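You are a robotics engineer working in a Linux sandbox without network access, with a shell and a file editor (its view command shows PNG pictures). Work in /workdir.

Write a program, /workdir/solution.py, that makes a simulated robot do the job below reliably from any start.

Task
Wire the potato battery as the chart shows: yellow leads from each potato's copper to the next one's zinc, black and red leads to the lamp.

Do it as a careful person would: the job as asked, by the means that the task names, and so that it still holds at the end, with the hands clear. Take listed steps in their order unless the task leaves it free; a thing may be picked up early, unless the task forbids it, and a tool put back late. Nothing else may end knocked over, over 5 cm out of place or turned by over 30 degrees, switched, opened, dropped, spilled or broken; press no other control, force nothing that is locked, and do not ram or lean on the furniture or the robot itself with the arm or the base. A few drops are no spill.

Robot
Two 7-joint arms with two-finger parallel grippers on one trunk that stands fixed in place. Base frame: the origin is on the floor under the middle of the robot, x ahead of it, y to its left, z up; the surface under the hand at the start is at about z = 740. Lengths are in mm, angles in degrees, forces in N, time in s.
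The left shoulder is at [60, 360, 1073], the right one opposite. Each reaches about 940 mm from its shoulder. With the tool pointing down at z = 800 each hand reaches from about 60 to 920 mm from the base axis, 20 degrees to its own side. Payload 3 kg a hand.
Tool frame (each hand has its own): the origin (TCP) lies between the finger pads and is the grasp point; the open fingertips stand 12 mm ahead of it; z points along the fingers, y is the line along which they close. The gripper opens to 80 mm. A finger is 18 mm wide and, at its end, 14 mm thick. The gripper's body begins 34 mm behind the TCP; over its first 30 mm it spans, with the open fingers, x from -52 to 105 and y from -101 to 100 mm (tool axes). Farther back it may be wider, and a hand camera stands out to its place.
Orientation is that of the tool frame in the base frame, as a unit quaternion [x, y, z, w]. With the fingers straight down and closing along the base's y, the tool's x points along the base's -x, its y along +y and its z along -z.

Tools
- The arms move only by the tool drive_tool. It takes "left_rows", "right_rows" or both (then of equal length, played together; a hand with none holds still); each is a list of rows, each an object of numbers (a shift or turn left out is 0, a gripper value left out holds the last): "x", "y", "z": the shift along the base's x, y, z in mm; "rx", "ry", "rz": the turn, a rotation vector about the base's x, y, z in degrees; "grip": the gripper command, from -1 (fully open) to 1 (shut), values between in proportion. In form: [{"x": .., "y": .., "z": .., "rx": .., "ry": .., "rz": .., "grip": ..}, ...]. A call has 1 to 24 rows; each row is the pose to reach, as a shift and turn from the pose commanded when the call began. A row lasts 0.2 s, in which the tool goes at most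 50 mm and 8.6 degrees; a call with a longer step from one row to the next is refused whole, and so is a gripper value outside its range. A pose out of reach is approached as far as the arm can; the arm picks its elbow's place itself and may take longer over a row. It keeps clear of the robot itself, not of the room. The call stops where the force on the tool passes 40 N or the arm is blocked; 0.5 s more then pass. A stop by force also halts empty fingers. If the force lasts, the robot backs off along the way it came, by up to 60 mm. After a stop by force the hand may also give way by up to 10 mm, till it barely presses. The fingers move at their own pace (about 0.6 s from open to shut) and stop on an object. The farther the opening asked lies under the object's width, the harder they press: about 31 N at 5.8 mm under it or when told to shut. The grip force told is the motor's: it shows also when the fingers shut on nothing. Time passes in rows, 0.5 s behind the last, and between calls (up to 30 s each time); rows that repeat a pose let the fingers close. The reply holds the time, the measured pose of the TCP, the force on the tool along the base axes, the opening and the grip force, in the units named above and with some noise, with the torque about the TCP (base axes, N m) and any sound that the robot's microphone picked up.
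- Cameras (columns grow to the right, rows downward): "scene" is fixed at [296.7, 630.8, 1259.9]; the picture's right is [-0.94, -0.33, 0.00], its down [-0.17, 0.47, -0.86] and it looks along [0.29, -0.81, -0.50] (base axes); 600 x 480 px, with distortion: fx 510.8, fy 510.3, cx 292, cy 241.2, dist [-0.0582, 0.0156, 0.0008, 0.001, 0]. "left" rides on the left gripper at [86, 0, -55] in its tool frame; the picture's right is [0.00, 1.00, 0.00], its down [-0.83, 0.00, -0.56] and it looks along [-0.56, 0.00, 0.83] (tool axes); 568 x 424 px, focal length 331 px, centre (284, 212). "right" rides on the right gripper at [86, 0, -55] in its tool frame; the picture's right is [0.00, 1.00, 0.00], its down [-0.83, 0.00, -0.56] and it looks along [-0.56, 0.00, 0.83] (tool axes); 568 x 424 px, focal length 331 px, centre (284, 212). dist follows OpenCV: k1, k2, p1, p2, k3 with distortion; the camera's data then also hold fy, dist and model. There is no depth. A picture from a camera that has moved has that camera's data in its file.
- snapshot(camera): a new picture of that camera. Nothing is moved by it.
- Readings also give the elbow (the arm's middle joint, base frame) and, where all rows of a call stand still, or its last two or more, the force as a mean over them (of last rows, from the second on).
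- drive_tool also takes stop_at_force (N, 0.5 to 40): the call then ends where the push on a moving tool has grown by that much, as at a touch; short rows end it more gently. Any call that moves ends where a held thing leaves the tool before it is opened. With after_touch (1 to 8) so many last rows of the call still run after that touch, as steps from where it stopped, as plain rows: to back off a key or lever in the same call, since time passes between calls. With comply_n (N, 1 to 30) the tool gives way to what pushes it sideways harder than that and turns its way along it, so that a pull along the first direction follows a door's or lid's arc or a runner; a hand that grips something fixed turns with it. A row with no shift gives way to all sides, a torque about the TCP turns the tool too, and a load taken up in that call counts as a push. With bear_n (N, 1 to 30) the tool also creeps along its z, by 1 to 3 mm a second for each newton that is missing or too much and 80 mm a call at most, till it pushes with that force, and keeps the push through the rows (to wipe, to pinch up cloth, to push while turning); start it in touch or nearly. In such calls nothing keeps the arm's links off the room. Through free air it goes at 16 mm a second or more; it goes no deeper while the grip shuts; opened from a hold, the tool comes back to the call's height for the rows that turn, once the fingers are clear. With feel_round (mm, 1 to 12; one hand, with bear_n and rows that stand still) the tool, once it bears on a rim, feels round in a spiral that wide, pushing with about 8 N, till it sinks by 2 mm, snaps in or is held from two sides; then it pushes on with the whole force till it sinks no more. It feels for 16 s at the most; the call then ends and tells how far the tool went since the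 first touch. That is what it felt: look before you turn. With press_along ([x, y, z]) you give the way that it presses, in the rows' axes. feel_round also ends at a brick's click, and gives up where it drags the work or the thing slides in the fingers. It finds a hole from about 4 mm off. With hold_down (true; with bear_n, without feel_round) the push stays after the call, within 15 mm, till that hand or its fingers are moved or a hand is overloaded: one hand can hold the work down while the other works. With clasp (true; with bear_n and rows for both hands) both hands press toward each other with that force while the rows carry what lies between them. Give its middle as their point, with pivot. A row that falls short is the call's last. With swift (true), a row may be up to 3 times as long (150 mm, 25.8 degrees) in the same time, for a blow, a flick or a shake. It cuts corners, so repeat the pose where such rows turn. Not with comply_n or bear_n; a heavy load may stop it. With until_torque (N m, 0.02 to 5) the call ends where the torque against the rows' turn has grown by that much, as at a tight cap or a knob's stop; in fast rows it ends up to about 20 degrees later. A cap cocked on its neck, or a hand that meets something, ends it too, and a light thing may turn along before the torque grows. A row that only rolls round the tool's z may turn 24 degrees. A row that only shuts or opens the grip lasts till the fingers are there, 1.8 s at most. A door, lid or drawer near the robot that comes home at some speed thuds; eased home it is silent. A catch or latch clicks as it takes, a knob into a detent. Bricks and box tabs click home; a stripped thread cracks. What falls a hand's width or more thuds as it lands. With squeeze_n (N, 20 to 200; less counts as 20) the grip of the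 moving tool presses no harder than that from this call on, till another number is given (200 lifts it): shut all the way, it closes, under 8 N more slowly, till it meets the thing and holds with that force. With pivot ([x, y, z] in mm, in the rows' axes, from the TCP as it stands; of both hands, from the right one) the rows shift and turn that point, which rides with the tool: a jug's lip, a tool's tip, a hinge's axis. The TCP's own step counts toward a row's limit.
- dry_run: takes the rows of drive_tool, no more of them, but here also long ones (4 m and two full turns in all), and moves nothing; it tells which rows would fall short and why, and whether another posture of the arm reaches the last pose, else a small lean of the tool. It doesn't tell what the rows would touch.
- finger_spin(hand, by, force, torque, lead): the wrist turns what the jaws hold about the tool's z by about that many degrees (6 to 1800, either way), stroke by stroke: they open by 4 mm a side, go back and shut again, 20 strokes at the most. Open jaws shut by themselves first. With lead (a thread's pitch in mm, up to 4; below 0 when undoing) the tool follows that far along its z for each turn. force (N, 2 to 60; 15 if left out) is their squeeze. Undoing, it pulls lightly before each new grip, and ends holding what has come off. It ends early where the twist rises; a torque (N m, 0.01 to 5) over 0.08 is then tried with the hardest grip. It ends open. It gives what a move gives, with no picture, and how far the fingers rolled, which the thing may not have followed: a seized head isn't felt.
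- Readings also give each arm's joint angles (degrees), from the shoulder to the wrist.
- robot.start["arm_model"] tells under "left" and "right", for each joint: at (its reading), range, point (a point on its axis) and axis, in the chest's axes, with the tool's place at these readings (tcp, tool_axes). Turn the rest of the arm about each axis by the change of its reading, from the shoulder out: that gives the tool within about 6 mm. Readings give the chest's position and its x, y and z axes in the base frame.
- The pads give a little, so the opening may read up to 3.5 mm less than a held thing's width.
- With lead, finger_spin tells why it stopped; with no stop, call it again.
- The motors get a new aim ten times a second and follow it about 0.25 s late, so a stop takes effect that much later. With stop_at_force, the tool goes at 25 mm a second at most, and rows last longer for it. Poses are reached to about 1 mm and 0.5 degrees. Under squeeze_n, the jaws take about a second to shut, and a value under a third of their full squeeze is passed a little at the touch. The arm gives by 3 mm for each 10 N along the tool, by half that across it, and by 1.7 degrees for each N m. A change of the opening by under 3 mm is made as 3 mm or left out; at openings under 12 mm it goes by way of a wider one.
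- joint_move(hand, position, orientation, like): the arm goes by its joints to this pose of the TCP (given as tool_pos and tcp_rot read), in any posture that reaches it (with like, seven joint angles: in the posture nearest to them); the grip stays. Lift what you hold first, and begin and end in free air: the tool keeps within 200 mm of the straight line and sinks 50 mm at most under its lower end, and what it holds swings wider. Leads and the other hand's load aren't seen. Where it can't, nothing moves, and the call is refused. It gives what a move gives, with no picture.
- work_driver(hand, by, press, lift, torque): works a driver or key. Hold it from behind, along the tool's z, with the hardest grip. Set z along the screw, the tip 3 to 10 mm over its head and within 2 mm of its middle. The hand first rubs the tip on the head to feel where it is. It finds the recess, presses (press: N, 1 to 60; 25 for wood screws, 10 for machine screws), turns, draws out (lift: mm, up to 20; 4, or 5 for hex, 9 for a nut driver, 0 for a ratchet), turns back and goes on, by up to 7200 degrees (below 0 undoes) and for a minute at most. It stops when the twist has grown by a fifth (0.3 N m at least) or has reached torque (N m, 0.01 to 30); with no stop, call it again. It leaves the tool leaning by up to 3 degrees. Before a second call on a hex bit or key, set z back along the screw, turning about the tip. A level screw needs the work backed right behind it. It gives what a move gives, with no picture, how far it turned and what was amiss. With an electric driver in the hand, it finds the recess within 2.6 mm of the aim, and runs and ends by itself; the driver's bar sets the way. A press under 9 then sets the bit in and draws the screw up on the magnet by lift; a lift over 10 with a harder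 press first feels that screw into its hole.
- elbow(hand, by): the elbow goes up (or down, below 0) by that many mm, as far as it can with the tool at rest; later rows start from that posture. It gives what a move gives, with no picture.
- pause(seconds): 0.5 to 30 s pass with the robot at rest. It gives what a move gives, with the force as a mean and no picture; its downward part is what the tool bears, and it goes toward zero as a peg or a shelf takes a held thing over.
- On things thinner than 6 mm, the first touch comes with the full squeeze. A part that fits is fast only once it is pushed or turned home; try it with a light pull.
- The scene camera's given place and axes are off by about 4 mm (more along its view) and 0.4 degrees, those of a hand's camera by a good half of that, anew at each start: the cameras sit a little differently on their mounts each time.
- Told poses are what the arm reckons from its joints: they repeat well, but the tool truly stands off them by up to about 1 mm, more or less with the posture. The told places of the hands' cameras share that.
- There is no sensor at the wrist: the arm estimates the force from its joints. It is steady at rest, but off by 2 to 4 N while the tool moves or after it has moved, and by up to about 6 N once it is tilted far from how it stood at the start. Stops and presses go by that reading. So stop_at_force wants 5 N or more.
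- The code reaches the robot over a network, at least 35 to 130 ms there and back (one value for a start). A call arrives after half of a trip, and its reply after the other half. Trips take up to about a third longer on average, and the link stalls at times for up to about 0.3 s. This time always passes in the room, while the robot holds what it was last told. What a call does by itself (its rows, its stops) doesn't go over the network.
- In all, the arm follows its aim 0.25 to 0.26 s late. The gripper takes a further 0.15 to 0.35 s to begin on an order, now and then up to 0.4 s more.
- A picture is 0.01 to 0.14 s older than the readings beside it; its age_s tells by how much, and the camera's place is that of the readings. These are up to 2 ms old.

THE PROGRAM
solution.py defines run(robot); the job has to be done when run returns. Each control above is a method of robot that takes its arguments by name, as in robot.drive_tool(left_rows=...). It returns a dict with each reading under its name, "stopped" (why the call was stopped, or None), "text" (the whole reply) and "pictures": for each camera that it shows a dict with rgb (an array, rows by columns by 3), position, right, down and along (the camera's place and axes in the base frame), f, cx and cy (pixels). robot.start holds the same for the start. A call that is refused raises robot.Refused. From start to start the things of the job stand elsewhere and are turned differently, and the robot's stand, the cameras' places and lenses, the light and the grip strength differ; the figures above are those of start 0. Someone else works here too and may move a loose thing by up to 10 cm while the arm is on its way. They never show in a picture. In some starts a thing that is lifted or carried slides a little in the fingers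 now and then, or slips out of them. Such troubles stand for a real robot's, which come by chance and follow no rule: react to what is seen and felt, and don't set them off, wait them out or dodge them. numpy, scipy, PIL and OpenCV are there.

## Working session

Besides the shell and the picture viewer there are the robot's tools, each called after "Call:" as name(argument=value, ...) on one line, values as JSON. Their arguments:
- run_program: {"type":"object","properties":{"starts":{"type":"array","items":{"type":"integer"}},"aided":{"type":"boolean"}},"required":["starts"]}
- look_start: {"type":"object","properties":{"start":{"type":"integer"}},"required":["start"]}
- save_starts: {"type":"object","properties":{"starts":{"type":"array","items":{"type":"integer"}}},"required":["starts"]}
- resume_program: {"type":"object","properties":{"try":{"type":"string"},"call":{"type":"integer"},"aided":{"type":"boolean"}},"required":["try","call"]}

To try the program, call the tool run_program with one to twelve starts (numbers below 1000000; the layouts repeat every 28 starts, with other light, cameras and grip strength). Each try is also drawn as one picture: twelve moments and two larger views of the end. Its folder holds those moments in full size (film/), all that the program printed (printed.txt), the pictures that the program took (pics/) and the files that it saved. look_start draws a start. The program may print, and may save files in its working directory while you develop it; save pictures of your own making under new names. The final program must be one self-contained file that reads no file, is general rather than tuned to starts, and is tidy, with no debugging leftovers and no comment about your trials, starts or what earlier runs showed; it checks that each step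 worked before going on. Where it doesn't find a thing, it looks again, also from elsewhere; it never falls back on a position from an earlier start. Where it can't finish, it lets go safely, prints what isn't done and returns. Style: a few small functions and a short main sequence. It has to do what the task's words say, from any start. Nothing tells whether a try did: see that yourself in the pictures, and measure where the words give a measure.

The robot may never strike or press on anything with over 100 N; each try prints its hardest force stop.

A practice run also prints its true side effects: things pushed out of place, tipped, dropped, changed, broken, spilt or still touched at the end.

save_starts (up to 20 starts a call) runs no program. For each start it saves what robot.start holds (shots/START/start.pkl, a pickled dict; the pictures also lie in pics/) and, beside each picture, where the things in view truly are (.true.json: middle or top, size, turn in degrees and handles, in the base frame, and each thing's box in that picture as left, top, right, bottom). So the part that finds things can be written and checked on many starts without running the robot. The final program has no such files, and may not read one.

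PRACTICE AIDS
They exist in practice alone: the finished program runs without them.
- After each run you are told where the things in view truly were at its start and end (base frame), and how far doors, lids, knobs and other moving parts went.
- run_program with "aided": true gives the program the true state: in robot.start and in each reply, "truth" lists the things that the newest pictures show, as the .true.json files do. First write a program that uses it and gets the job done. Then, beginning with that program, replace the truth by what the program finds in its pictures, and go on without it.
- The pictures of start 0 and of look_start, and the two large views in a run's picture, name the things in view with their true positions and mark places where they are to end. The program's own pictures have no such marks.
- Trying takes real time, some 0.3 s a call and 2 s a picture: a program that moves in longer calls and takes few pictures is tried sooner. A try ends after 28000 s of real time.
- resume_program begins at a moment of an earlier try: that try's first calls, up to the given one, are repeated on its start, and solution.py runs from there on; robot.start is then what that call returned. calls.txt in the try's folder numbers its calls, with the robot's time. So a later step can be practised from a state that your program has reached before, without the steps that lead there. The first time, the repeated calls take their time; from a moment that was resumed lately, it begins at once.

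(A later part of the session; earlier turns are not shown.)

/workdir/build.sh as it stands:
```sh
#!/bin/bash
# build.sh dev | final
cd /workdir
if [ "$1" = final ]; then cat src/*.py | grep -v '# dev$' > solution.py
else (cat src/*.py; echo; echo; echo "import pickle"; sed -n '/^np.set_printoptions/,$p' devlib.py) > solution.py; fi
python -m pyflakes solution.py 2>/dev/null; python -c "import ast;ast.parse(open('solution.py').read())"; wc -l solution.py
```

```bash
cd /workdir && cat src/80_pass.py src/85_insert.py
```

```text
# ---------------------------------------------------------------- passing a lead between the hands

def hang_point(scenery, hand):
    return np.array([np.clip(scenery.board.middle[0] + 40, 510, 580), 70 * SIDE[hand], scenery.table + 590])


def sideways(hand, pitch=0.0):
    """Tool axes that point at the other hand's side, pitched down, with the camera underneath."""
    return turn(X, SIDE[hand] * pitch) @ frame(-SIDE[hand] * Y, -Z)


def upright(hand, scenery):
    """Tool axes for plugging in: fingers down, the camera on the far side from the other hand."""
    return scenery.board.R @ frame(-Z, SIDE[hand] * Y)


def hold_up(rig, scenery, hand):
    """Lets the lead in a hand hang free over the middle of the table."""
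    position, R = rig.aim[hand][0], upright(hand, scenery)
    if position[2] < scenery.table + 480:
        rig.move({hand: rig.within_reach(hand, (np.r_[position[:2], scenery.table + 520], rig.aim[hand][1]))}, 30)
    rig.move({hand: (hang_point(scenery, hand), R)}, 30)


def look_across(rig, hand, target, back, spread):
    """Three pictures of what hangs at a target, from side by side."""
    pictures = []
    for aside in (0, -spread, spread):
        rig.move({hand: (target + back * SIDE[hand] * Y + aside * X, sideways(hand))})
        pictures.append(rig.look(hand))
    return pictures


def hangs_clear(plugs, cord, top):
    """Whether the lowest of the plugs hangs well below the rest, as the end of a single lead does."""
    lowest = top[2] - plugs[0].middle[2]
    second = max([top[2] - plug.middle[2] for plug in plugs[1:] if plug.score > 0.78], default=0)
    below = (cord[:, 2] < plugs[0].middle[2] - 30) & (np.linalg.norm((cord - plugs[0].middle)[:, :2], axis=1) < 50)
    return 140 < lowest < CORD + 75 and second < max(min(lowest - 20, CORD + 80 - lowest), 80) and below.sum() < 13


def find_hanging(rig, hand, colour, kinds):
    """The lowest plug of the lead that hangs from the other hand; where none is seen, it may still be swinging."""
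    top = rig.aim[OTHER[hand]][0]
    for below, back in ((290, 220), (230, 170), (300, 160)):
        pictures = look_across(rig, hand, top - below * Z, back, 70)
        cords = {shade: hanging_cord(pictures, shade, top) for shade in COLOURS}
        plugs = hanging_plugs(pictures, cords[colour], kinds)
        note(rig, 'hang', *[v for p in plugs for v in (p.kind, p.score, (p.middle - top).round(), round(angle(p.axis, -Z)))], [len(c) for c in cords.values()])  # dev
        if any(len(cord) > 40 for shade, cord in cords.items() if shade != colour):
            raise Setback("another lead hangs on this one")
        if plugs and hangs_clear(plugs, np.concatenate(list(cords.values())), top):
            return plugs[0]
        if plugs and plugs[0].score > 0.8 and top[2] - plugs[0].middle[2] > 230:
            break
        rig.wait(1 if plugs else 20)
    raise Setback("no plug was seen hanging clear")


def find_dangling(rig, hand, kind, floor):
    """The plug that dangles just under the other hand's fingers; it has to leave the hand room above the floor."""
    top = rig.aim[OTHER[hand]][0]
    pictures = look_across(rig, hand, top - 45 * Z, 130, 45)
    fits = [fit_plug(pictures, kind, top - below * Z + 15 * SIDE[hand] * Y, -Z, 11.0, 0.3) for below in (35, 50, 65, 80)]
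    note(rig, 'dangle', *[v for p in fits for v in (p.score, (p.middle - top).round(), round(angle(p.axis, -Z)))])  # dev
    plugs = [plug for plug in fits if plug.score > 0.65 and plug.axis[2] < -0.7 and floor + 118 < plug.middle[2] < top[2] - 22]
    if not plugs:
        raise Setback("no plug was seen dangling clear")
    return max(plugs, key=lambda plug: plug.score)


def side_grip(hand, plug):
    """Tool axes for taking a hanging plug from the side."""
    ahead = -SIDE[hand] * Y
    return frame(ahead - plug.axis * (ahead @ plug.axis), plug.axis)


def best_spin(rig, hand, plug):
    """How far the other hand should turn the hanging plug for an easy grasp, with a strip edge-on."""
    def cost(spin):
        turned = plug.in_room((np.zeros(3), turn(Z, spin)))
        R = side_grip(hand, turned)
        askew, rise, roll = np.degrees(np.arcsin([abs(turned.strip @ R[:, 1]), R[2, 2], abs(R[2, 1])]))
        awkward = max(askew - 25, 0) + max(rise - 15, 0) + max(-rise - 30, 0) + 0.5 * max(roll - 25, 0)
        return 0.3 * askew + awkward + 0.1 * abs(spin) + 10 * (spin != 0)

    holder = OTHER[hand]
    position, R = rig.aim[holder]
    spins = sorted(range(-180, 180, 5), key=cost)
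    return next((spin for spin in spins if rig.plan(holder, (position, turn(Z, spin) @ R))[2] > 6), 0)


def look_closely(rig, hand, plug):
    pictures = look_across(rig, hand, plug.middle, 75, 45)
    rough = fit_plug(pictures, plug.kind, plug.middle, unit(plug.axis - 0.2 * Z), 4.0, 0.3)
    plug = sharpen(pictures, rough)
    if plug.kind == "copper":
        plug.strip = strip_direction(pictures, plug)
    note(rig, 'near', plug.kind, rough.score, plug.score, plug.axis, plug.strip, true_error(rig, plug))  # dev
    if rough.score < 0.6:
        raise LostFromSight("the hanging plug was lost from sight")
    return plug


def present(rig, hand, plug):
    """Has the hanging plug turned to suit the hand; returns it as seen from close by."""
    holder = OTHER[hand]
    for tries_left in (3, 2, 1, 0):
        plug = look_closely(rig, hand, plug)
        spin = best_spin(rig, hand, plug)
        if not spin or not tries_left:
            return plug
        note(rig, 'spin', spin)  # dev
        top, R = rig.aim[holder]
        rig.move({hand: (plug.middle + 130 * SIDE[hand] * Y, sideways(hand))})
        for part, rise in ((0.5, 15), (1, 0)):
            M = turn(Z, part * spin)
            rig.move({holder: (plug.middle + M @ (top - plug.middle) + rise * Z, M @ R)})
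        rig.wait(1.5)
        plug = Plug(plug.kind, plug.middle, M @ plug.axis)


def catch(rig, hand, find, *wanted):
    """Finds a hanging plug and takes it from the side, at its shoulder; returns it in the tool's axes."""
    for _ in range(4):
        rig.grip(hand, 80)
        try:
            plug = present(rig, hand, find(rig, hand, *wanted))
        except LostFromSight:
            continue
        R, shoulder = side_grip(hand, plug), plug.at(BODY / 2 + 0.5)
        rig.move({hand: (shoulder - 60 * R[:, 2], R)})
        rig.grip(hand, 32)
        rig.move({hand: (shoulder, R)}, 15)
        rig.grip(hand, 0)
        if rig.has_plug(hand):
            rig.look(hand)  # dev
            return plug.in_tool((shoulder, R))
        note(rig, 'recatch', rig.width(hand))  # dev
        rig.grip(hand, 40)
        rig.move({hand: (shoulder - 80 * R[:, 2], R)})
    raise Setback("the hanging plug could not be caught")


def swing_round(rig, scenery, hand, height, offset):
    """The hand that has caught a plug tips over and goes to a height, while the other comes round to an offset from it."""
    holder = OTHER[hand]
    position, above = rig.aim[hand][0], rig.aim[holder][0] - rig.aim[hand][0]
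    spans = np.linalg.norm(above), np.linalg.norm(offset)
    halfway = unit(unit(above) + unit(offset)) * min(0.8 * spans[0], spans[1])
    for part, apart in ((0.25, (halfway + 0.8 * above) * 0.55), (0.55, halfway), (1, offset)):
        station = position + part * (scenery.table + height - position[2]) * Z
        rig.move({hand: (station, sideways(hand, V_PITCH * part)), holder: (station + apart, upright(holder, scenery))}, 30)
        if not rig.has_plug(hand):
            raise Setback("the plug slipped from the fingers")


def take_over(rig, scenery, hand):
    """The other hand lowers its end of the lead, lets go and draws back."""
    holder = OTHER[hand]
    span = 0.78 * np.linalg.norm(rig.aim[holder][0] - rig.aim[hand][0])
    apart = np.clip(span, 135, 175)
    swing_round(rig, scenery, hand, 520, apart * SIDE[holder] * Y - np.sqrt(max(span ** 2 - apart ** 2, 0)) * Z)
    rig.grip(holder, 80)
    rig.shift(holder, (260 - apart) * SIDE[holder] * Y + 50 * Z)


def grip_behind(rig, giver, held):
    """The pose in which the other hand takes the giver's plug by its rear half, just clear of the giver's fingers."""
    edge = np.r_[box_points([-9], [0], np.arange(-27, 13)), box_points(np.arange(-9, 10), [0], [12])] - held.middle * [1, 0, 1]
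    along = min(edge[np.abs(edge @ np.cross(held.axis, Y)) < 9.5] @ held.axis, default=np.inf) - 13.5
    if abs(along) > 18 or held.axis[0] < 0.6:
        raise Setback("the plug has slid too far in the fingers")
    plug = held.in_room(rig.pose(giver))
    return plug.at(along), frame(plug.axis, -rig.pose(giver)[1][:, 2])


def look_from_behind(rig, hand, held):
    """Brings a hand up to the plug that the other holds; returns the plug as it sits there now."""
    giver, pictures = OTHER[hand], []
    goal, R = grip_behind(rig, giver, held)
    rig.move({hand: (goal - 150 * R[:, 2], R)})
    rig.grip(hand, 36)
    for aside in (-40, 40, 0):
        rig.move({hand: (goal - 60 * R[:, 2] + aside * R[:, 1], R)})
        pictures.append(rig.look(hand))
    if not rig.has_plug(giver):
        raise Setback("the plug slipped from the fingers")
    plug = held.in_room(rig.pose(giver))
    rough = max((fit_plug(pictures, plug.kind, plug.middle, plug.axis, *wide) for wide in ((2.0, 0.1), (5.0, 0.3))), key=lambda fit: fit.score)
    seen = sharpen(pictures, rough).in_tool(rig.pose(giver))
    seen.axis = seen.clamped().axis
    note(rig, 'behind', rough.score, seen.score, seen.middle, seen.axis[2], true_error(rig, seen.in_room(rig.pose(giver)), rig.pose(giver)[1]))  # dev
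    return seen if rough.score > 0.5 else held


def measure_strip(rig, hand, held):
    """The direction of the held copper strip's width, from both hands' pictures."""
    giver, pictures = OTHER[hand], [rig.look(hand)]
    position, R = rig.aim[giver]
    for by in (0 * X, -45 * Y, 45 * Y, -45 * X):
        rig.move({giver: (position + R @ by, R)})
        pictures.append(rig.look(giver))
    return strip_direction(pictures, sharpen(pictures[1:], held.in_room(rig.pose(hand)))) @ rig.pose(hand)[1]


def hand_over(rig, hand, held):
    """Takes the plug from the other hand, from behind and along its axis; returns it in the tool's axes."""
    giver = OTHER[hand]
    for _ in range(3):
        held = look_from_behind(rig, hand, held)
        goal, R = grip_behind(rig, giver, held)
        rig.move({hand: (goal - 48 * R[:, 2], R)})
        rig.move({hand: (goal, R)}, 10)
        rig.grip(hand, 0)
        if rig.has_plug(hand):
            taken = held.in_room(rig.pose(giver)).in_tool(rig.pose(hand)).clamped()
            rig.grip(giver, 36)
            rig.shift(giver, 20 * R[:, 2] - 70 * rig.aim[giver][1][:, 2], 20)
            if taken.kind == "copper":
                taken.strip = measure_strip(rig, hand, taken)
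            rig.shift(giver, 190 * SIDE[giver] * Y)
            note(rig, 'taken', rig.width(hand), taken.middle, taken.axis[0], taken.strip)  # dev
            return taken
        note(rig, 'regrip', rig.width(hand))  # dev
        rig.look(hand)  # dev
        rig.grip(hand, 36)
        rig.move({hand: (goal - 150 * R[:, 2], R)}, 20)
    raise Setback("the plug could not be handed over")


# ---------------------------------------------------------------- plugging in

TRIES = [(0, 0, 0), (0, 0, 0), (1.3, 0, 20), (-1.3, 0, -20), (0, 1.2, 0), (0, -1.2, 0), (2.6, 0, -40), (-2.6, 0, 40),
         (0, 0, 0), (0, 0, 65), (0, 0, -65), (0, 0, 0)]
ROLLS = (5, -5, 10, -10, 15, -15)


def plumb(hand, scenery, held):
    """Tool axes that set the held plug upright, with its strip along the slits."""
    R = upright(hand, scenery)
    R = level_with(R @ held.axis, -Z) @ R
    across, along, _ = R @ held.strip @ scenery.board.R
    return turn(Z, np.degrees(np.arctan(across / (along + 1e-9)))) @ R


def steer(rig, hand, position, R):
    """Goes to a pose and takes out what the joints' friction leaves of the error."""
    rig.move({hand: (position, R)}, 8)
    for _ in range(3):
        error = position - rig.pose(hand)[0]
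        if np.linalg.norm(error * [1, 1, 0.5]) > 0.45:
            rig.shift(hand, error)


def hover(rig, hand, scenery, held, hole):
    """Holds the tip just over a hole; returns the plug as it sits in the fingers now."""
    for _ in range(3):
        R = plumb(hand, scenery, held)
        rig.move({hand: (hole + 14 * Z - R @ held.at(REACH), R)}, 15)
        before, held = held, fit_held(rig.look(hand), rig.pose(hand), held)
        note(rig, 'hold', hand, rig.width(hand), held.score, held.middle, held.axis[0], true_error(rig, held.in_room(rig.pose(hand)), rig.pose(hand)[1]))  # dev
        if not rig.has_plug(hand) or abs(held.axis[0]) > 0.33:
            raise Setback("the plug slipped in the fingers")
        if angle(before.axis, held.axis) < 3 and np.linalg.norm(before.middle - held.middle) < 3:
            break
    return held


def sight(rig, hand, scenery, hole):
    """The hole's place as the hovering hand's camera sees it, once two findings agree."""
    find, (position, R), findings = find_hole if scenery.board.local(hole)[1] < 150 else find_socket, rig.aim[hand], [hole]
    for aside, rise in ((0, 0), (10, 6), (-10, 6), (0, 20)):
        if rise:
            rig.move({hand: (position + aside * R[:, 1] + rise * Z, R)})
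        picture = rig.look(hand)
        pixel = find(picture, hole, 3.5)
        note(rig, 'sight', None if pixel is None else (picture.on_level(pixel, hole[2]) - hole) @ R)  # dev
        if pixel is not None:
            findings.append(picture.on_level(pixel, hole[2]))
            if any(np.linalg.norm(findings[-1] - other) < 1.5 for other in findings[:-1]):
                return findings[-1]
    return hole


def sweep_clear(rig, hand, touch, R, bearing):
    """Draws the tip across the hole just above the surface, to push aside a cord that lies there."""
    aside = turn(Z, bearing) @ X
    rig.move({hand: (touch + 8 * aside + 12 * Z, R)}, 8)
    steer(rig, hand, touch + 8 * aside + 1.2 * Z, R)
    rig.shift(hand, -15 * aside, 3)


def enters(rig, hand, held, touch, R):
    """Presses the tip lightly down from just above where it touches; tells whether it sinks in.

    A strip that sticks in the slit's mouth is rolled to and fro till it is in line.
    """
    steer(rig, hand, touch + 1.8 * Z, R)
    tip, free, roll = rig.aim[hand][0] - 1.8 * Z + R @ held.at(REACH), rig.force(hand), 0

    def press(steps):
        rig.drive({hand: [(tip - depth * Z - turn(Z, by) @ R @ held.at(REACH), turn(Z, by) @ R) for depth, by in steps + steps[-1:]]})
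        note(rig, 'probe', steps[-1][0], touch[2] - rig.pose(hand)[0][2], steps[-1][1], rig.force(hand) - free)  # dev
        return touch[2] - rig.pose(hand)[0][2], (rig.force(hand) - free)[2]

    sunk, push = press([(2, 0), (4, 0), (6, 0)])
    rolls = list(ROLLS) if held.kind == "copper" and sunk > -0.6 else []
    for depth in (8, 10, 12, 14, 16):
        while rolls and push > 7.5 and sunk < 5.2:
            sunk, push = press([(depth - 2, by) for by in np.linspace(roll, rolls[0], 5)[1:]])
            roll = rolls.pop(0)
        if sunk >= 7 or push > (17 if sunk > 2.5 else 7.5):
            break
        sunk, push = press([(depth, roll)])
    return sunk >= 7


def find_way_in(rig, hand, scenery, held, hole):
    """Gets the tip into the hole, with small changes of place and roll from one try to the next."""
    for count, (ahead, aside, spin) in enumerate(TRIES):
        held = hover(rig, hand, scenery, held, hole)
        seen = sight(rig, hand, scenery, hole)
        R = turn(Z, spin * (held.kind == "copper")) @ plumb(hand, scenery, held)
        touch = seen + R @ ([ahead, aside, 0] - held.at(REACH))
        if count:
            sweep_clear(rig, hand, touch, R, 150 * (count - 1))
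        if enters(rig, hand, held, touch, R):
            return seen
        note(rig, 'miss')  # dev
        rig.look(hand)  # dev
        rig.move({hand: (touch + 8 * Z, rig.aim[hand][1])}, 8)
    raise Setback("the plug did not enter its hole")


def push_home(rig, hand, limit):
    """Pushes straight down, giving way sideways, till the plug is heard to snap in or the force is reached."""
    snaps = rig.snaps
    for _ in range(17):
        position, R = rig.aim[hand]
        stopped = rig.drive({hand: [(position + 0.15 * rig.force(hand) * [1, 1, 0] - 2 * Z, R)] * 2})
        if (stopped and "held thing" not in stopped) or rig.snaps > snaps or rig.force(hand)[2] > limit:
            break
    note(rig, 'push', rig.snaps > snaps, rig.pose(hand)[0][2], rig.force(hand))  # dev
    lowest = rig.pose(hand)[0]
    rig.drive({hand: [(lowest - 1.5 * Z, R)] * 2})
    note(rig, 'eased', rig.pose(hand)[0][2] - lowest[2], rig.force(hand))  # dev
    return lowest[2]


def press_sleeve(rig, hand, hole):
    """Sets the fingertips round a standing plug's sleeve and presses on its back; tells whether it is home then."""
    rig.grip(hand, 22)
    R, snaps = rig.aim[hand][1], rig.snaps
    rig.shift(hand, (hole[2] + BODY + 26 - rig.aim[hand][0][2]) * Z, 10)
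    rig.move({hand: (hole + (BODY + 26) * Z, level_with(R[:, 2], -Z) @ R)}, 10)
    rig.grip(hand, 8)
    return 7 < push_home(rig, hand, 34) - hole[2] - BODY < 13.2 or rig.snaps > snaps


def carry_to(rig, scenery, hand, hole, partner=None):
    """Brings the held plug to just above a hole; the partner hand keeps its offset."""
    R = upright(hand, scenery)
    for rise, step in ((130, 35), (20, 20)):
        goals = {hand: (hole + (GRIP_APART + TIP + rise) * Z, R)}
        if partner:
            goals[partner] = beside(rig, partner, goals[hand][0])
        rig.move(goals, step)


def beside(rig, helper, position):
    """Where the helper holds a lead's second plug while the first is plugged in."""
    return rig.within_reach(helper, (position + 150 * SIDE[helper] * Y + 130 * Z, sideways(helper, V_PITCH)))
```

```bash
cd /workdir && cat src/95_main.py
```

```text
# ---------------------------------------------------------------- the job

class Job:
    """The wiring, with what is known of its state: the holes that have a plug in them, and those where it is home."""

    def __init__(self, rig, scenery):
        self.rig, self.scenery = rig, scenery
        self.filled, self.home, self.failures = set(), set(), []
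        self.layout, self.anchor, self.leash, self.free_end = None, None, CORD, None
        self.unwired, self.other_cords, self.other_plugs = None, None, []

    @property
    def holes(self):
        return {name: self.scenery.board.point(local) for name, local in HOLES.items()}

    def seated(self):
        return np.reshape([self.holes[name] for name in self.filled], (-1, 3))

    def look_round(self, aside):
        """Surveys the table and checks that the plugs put in so far still stand in their holes."""
        rig, self.layout = self.rig, None
        rig.tag = 'survey'  # dev
        pictures = survey(rig, self.scenery.board.middle + aside * Y)
        rig.move({hand: rest(hand) for hand in HANDS})
        note(rig, 'drift', *[np.degrees(rig.joints(hand)).round() for hand in HANDS])  # dev
        for hand in HANDS:
            rig.unwind(hand, rest(hand))
        note(rig, 'plain', *[np.degrees(rig.joints(hand)).round() for hand in HANDS], *[rig.pose(hand)[0] - rest(hand)[0] for hand in HANDS])  # dev
        self.scenery.place(follow_board(pictures, self.scenery.board))
        note(rig, 'board', *follow_board.last)  # dev
        self.layout = Layout(pictures, self.scenery, self.seated())
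        if not self.filled:
            self.unwired = self.layout.cords["yellow"]
        for kind, name in (end for _, ends in LEADS for end in ends.items() if end[1] in self.filled):
            plug = self.layout.standing(self.holes[name], kind)
            note(rig, 'stands', name, plug.score, plug.at(BODY / 2)[2] - self.holes[name][2])  # dev
            if self.layout.is_empty(self.holes[name], kind):
                note(rig, 'GONE', name)  # dev
                self.filled.discard(name)
                self.home.discard(name)
            elif plug.score > 0.6 and plug.at(BODY / 2)[2] > self.holes[name][2] + 3.5:
                note(rig, 'PROUD', name)  # dev
                self.home.discard(name)
        self.layout.seated = self.seated()

    def open_leads(self):
        """The leads still to be done; those that are begun come first."""
        leads = [(colour, ends) for colour, ends in LEADS if not self.home.issuperset(ends.values())]
        return sorted(leads, key=lambda lead: self.filled.isdisjoint(lead[1].values()))

    def inserters(self, names):
        """The hands that reach these holes with ease, or else the one that reaches them best."""
        def stretch(hand):
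            return max(self.rig.stretch(hand, (self.holes[name] + 40 * Z, upright(hand, self.scenery))) for name in names)

        return [hand for hand in HANDS if stretch(hand) < EASY_REACH - 25] or [min(HANDS, key=stretch)]

    def take(self, finder, grasps, colour, preferred, preference):
        """Closes a hand on the best of the grasps; returns the grasp and the hand."""
        handicap = {hand: preference * (hand not in preferred) for hand in HANDS}
        grasp, hand = choose_grasp(self.rig, self.scenery, finder.ranked(grasps, colour, self.failures), handicap)
        note(self.rig, 'GRASP', colour, hand, preferred, grasp.plug and grasp.plug.kind, self.scenery.local(grasp.target).round(), grasp.cost, 'o%d' % grasp.opening)  # dev
        self.failures.append((grasp.target, 15, 90))
        close_on(self.rig, self.scenery, hand, grasp, colour)
        return grasp, hand

    def fetch(self, colour, ends):
        """Takes a lead off the table; returns the hand that then has one of its plugs along its axis, and the plug."""
        rig, scenery, inserters = self.rig, self.scenery, self.inserters(ends.values())
        if "zinc" in ends:
            self.layout.find_zinc(colour, scenery.is_hemmed_in)
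        finder = GraspFinder(self.layout)
        self.other_cords, self.other_plugs = self.layout.cords["yellow"], [plug.middle for plug in self.layout.plugs]
        _, holder = self.take(finder, [*finder.plug_grasps(colour), *finder.cord_grasps(colour, self.unwired)], colour, inserters, 20)
        lift(rig, scenery, holder)
        while True:
            hold_up(rig, scenery, holder)
            holder = OTHER[holder]
            held = catch(rig, holder, find_hanging, colour, list(ends))
            take_over(rig, scenery, holder)
            if OTHER[holder] in inserters:
                return OTHER[holder], hand_over(rig, OTHER[holder], held)

    def seat(self, hand, held, name, partner=None):
        """Pushes the plug that a hand holds into its hole and lets go."""
        rig, snaps = self.rig, self.rig.snaps
        carry_to(rig, self.scenery, hand, self.holes[name], partner)
        hole = find_way_in(rig, hand, self.scenery, held, self.holes[name])
        self.filled.add(name)
        self.anchor, self.leash = hole, CORD - 30
        if rig.snaps == snaps:
            push_home(rig, hand, 23)
        if rig.snaps > snaps or press_sleeve(rig, hand, hole):
            self.home.add(name)
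        release(rig, self.scenery, hand)
        rig.look(hand)  # dev
        note(rig, 'SEATED' if name in self.home else 'UNSNAPPED', name)  # dev

    def wire(self, colour, ends):
        """Wires a loose lead: one hand catches the second plug and keeps it ready while the first goes in."""
        rig, scenery, thuds = self.rig, self.scenery, self.rig.thuds
        hand, first = self.fetch(colour, ends)
        helper = OTHER[hand]
        if rig.thuds > thuds:
            raise Setback("another lead fell off this one and must not get under the wiring")
        hold_up(rig, scenery, hand)
        second = catch(rig, helper, find_hanging, colour, [kind for kind in ends if kind != first.kind])
        swing_round(rig, scenery, helper, 380, 150 * SIDE[hand] * Y - 130 * Z)
        self.seat(hand, first, ends[first.kind], helper)
        self.free_end = rig.aim[helper][0] * [1, 1, 0] + self.anchor * Z
        rig.shift(hand, 130 * Z + 20 * SIDE[hand] * Y)
        if os.path.exists('/workdir/DROP') and len(self.filled) == 13 and not self.__dict__.setdefault('dropped', []) and not self.dropped.append(1): rig.grip(helper, 40); raise Setback('DEV DROP')  # dev
        self.seat(hand, hand_over(rig, hand, second), ends[second.kind])

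    def find_free_plug(self, colour, kind):
        """The free plug of the lead that is plugged in at the anchor: near where it was last, and not one that lay there before."""
        near, cord = self.anchor if self.free_end is None else self.free_end, self.layout.cords[colour]
        if kind == "zinc":
            self.layout.find_zinc(colour, lambda end: np.linalg.norm(end - near) < 200, steepest=1.0)
        else:
            self.layout.find_lying(kind, 0.8, steepest=1.0)

        def doubt(plug):
            unmoved = cKDTree(self.other_cords).query(cord[cord_distance(cord, plug.at(-24)) < 30])[0] < 2.5
            other = any(np.linalg.norm(plug.middle - middle) < 6 for middle in self.other_plugs) or unmoved.sum() > 0.6 * len(unmoved) + 1
            return np.linalg.norm(plug.middle - near) + 400 * other + 60 * (plug.colour != colour) - 300 * min(plug.score, 0.85)

        plugs = [plug for plug in self.layout.plugs if plug.kind == kind and np.linalg.norm(plug.middle - self.anchor) < CORD + 30]
        note(self.rig, 'free', *[v for p in plugs for v in (self.scenery.local(p.middle).round(), p.score, p.colour, doubt(p))])  # dev
        if not plugs or min(map(doubt, plugs)) > 60:
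            return None
        plug = min(plugs, key=doubt)
        plug = self.layout.with_cord(plug, (-1, 1), [colour])
        self.free_end = plug.middle
        return plug

    def finish(self, colour, kind, name):
        """Lifts the free end of a lead that is plugged in at the anchor, catches its plug and plugs it in."""
        rig, scenery, inserters = self.rig, self.scenery, self.inserters([name])
        plug, finder = self.find_free_plug(colour, kind), GraspFinder(self.layout)
        grasps = [*(finder.free_end_grasps(plug) if plug else ()), *finder.tether_grasps(colour, self.anchor, self.other_cords)]
        grasp, hand = self.take(finder, grasps, colour, inserters, 200)
        helper, self.leash = OTHER[hand], grasp.leash
        raise_over(rig, scenery, hand, self.anchor, self.leash)
        if not (grasp.dangles and hand in inserters):
            raise Setback("the free end has to be laid down afresh")
        plug_side = np.sign(grasp.R[:, 0] @ (plug.at(-20) - grasp.target))
        rig.move({hand: (rig.aim[hand][0], frame(-Z, plug_side * SIDE[helper] * Y))})
        held = catch(rig, helper, find_dangling, kind, self.anchor[2] + BODY + SLEEVE)
        rig.grip(hand, 50)
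        rig.shift(hand, 110 * SIDE[hand] * Y + 60 * Z, 25)
        rig.move({helper: beside(rig, helper, self.anchor + 50 * Z)}, 25)
        self.seat(hand, hand_over(rig, hand, held), name)

    def press_home(self, name):
        """Presses a plug home that stands proud in its hole."""
        rig, hand, hole = self.rig, self.inserters([name])[0], self.holes[name]
        rig.grip(hand, 22)
        for station in way_to(rig, self.scenery, hand, hole + (BODY + 26) * Z, upright(hand, self.scenery)):
            rig.move({hand: station})
        if press_sleeve(rig, hand, hole):
            self.home.add(name)
        release(rig, self.scenery, hand)
        if name not in self.home:
            raise Setback("a plug did not go home")

    def advance(self, colour, ends):
        """Does what is left to do on one lead."""
        self.rig.tag = 'lead'  # dev
        missing = [(kind, name) for kind, name in ends.items() if name not in self.filled]
        standing = [name for name in ends.values() if name in self.filled]
        self.anchor = self.holes[standing[0]] if standing else None
        if not standing:
            self.wire(colour, ends)
        elif missing:
            self.finish(colour, *missing[0])
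        else:
            self.press_home(next(name for name in standing if name not in self.home))
        self.free_end = None

    def let_go(self):
        """Sets down whatever the hands hold: in front of the board if it is plugged in, else at the table's end."""
        rig, scenery = self.rig, self.scenery
        other, keeper = sorted(HANDS, key=lambda hand: (rig.shut[hand], rig.has_plug(hand), rig.pose(hand)[0][2]))
        if not rig.shut[keeper]:
            return
        rise = scenery.table + 420 - rig.aim[other][0][2]
        if rig.shut[other] and self.anchor is None and rise > 0:
            rig.move({hand: (rig.aim[hand][0] + rise * Z, rig.aim[hand][1]) for hand in HANDS}, 25)
        self.clear_hand(other)
        things = np.concatenate([*self.layout.cords.values(), np.repeat(scenery.rack_holes, 8, 0)])
        if self.anchor is None:
            self.failures.append((park(rig, scenery, keeper, things), 100, 60))
        else:
            self.free_end = lay_in_front(rig, scenery, keeper, self.anchor, self.leash, things)

    def clear_hand(self, hand):
        """Opens a hand and takes it back from whatever it was at."""
        rig = self.rig
        position, R = rig.aim[hand]
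        if position[2] < self.scenery.table + 130:
            release(rig, self.scenery, hand)
        elif position[2] > self.scenery.table + 180 and rig.missed(hand, rest(hand)):
            rig.grip(hand, max(rig.width(hand), 50))
            attempt(rig, rig.shift, hand, -60 * R[:, 2], 20)
        rig.grip(hand, 80)
        withdraw(rig, self.scenery, hand)

    def clear_hands(self):
        for hand in sorted(HANDS, key=lambda hand: -self.rig.pose(hand)[0][2]):
            attempt(self.rig, self.clear_hand, hand)


def withdraw(rig, scenery, hand):
    """Takes an empty hand up and out to its resting place."""
    position, R = rig.aim[hand]
    above = rig.within_reach(hand, (np.r_[position[:2], max(position[2], scenery.table + 300)], R))[0]
    for station in (position + min(above[2] - position[2], 70) * Z, above, np.r_[rest(hand)[0][:2], above[2]]):
        attempt(rig, rig.move, {hand: (station, R)})
    rig.unwind(hand, rest(hand))


def attempt(rig, step, *arguments):
    """Runs a step; returns its result (True if it has none), or None if it did not work."""
    try:
        return step(*arguments) or True
    except (Setback, rig.robot.Refused) as trouble:
        print(f"{rig.state['t']:.0f} s: {trouble}")
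        note(rig, 'SETBACK', trouble)  # dev
        return None


def work(job):
    """Wires lead after lead till a survey shows all plugs in their holes."""
    rig, setbacks = job.rig, 0
    while setbacks < PATIENCE:
        looked = attempt(rig, job.look_round, 35 * np.sin(2.4 * setbacks))
        if looked and not job.open_leads():
            return
        if not (looked and attempt(rig, job.advance, *job.open_leads()[0])):
            setbacks += 1
            rig.tag = 'undo'  # dev
            for hand in HANDS: rig.look(hand)  # dev
            attempt(rig, job.let_go)
        job.clear_hands()
        save_job(job)  # dev
        if os.path.exists('/workdir/STOP'): return  # dev


def run(robot):
    rig = Rig(robot)
    record(rig)  # dev
    scenery = attempt(rig, get_ready, rig, 0) or attempt(rig, get_ready, rig, 25) or attempt(rig, get_ready, rig, -25)
    if not scenery:
        print("Not done: the board was not found, so no lead was wired")
        return
    job = Job(rig, scenery)
    save_state(rig, job.scenery)  # dev
    work(job)
    for colour, ends in job.open_leads():
        print(f"Not done: the {colour} lead between", " and ".join(ends.values()))
    note(rig, 'END', len(job.home))  # dev
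```

```bash
cd /workdir && rm -f DROP STOP && ./build.sh dev && cp -r src src_036; df -h /workdir | tail -1; free -m; du -sh runs
```

```text
2085 solution.py
/dev/vda        252G  8.6G   73G  11% /
               total        used        free      shared  buff/cache   available
Mem:            3984         411        3082          13         778        3572
Swap:              0           0           0
6.8G	runs
```

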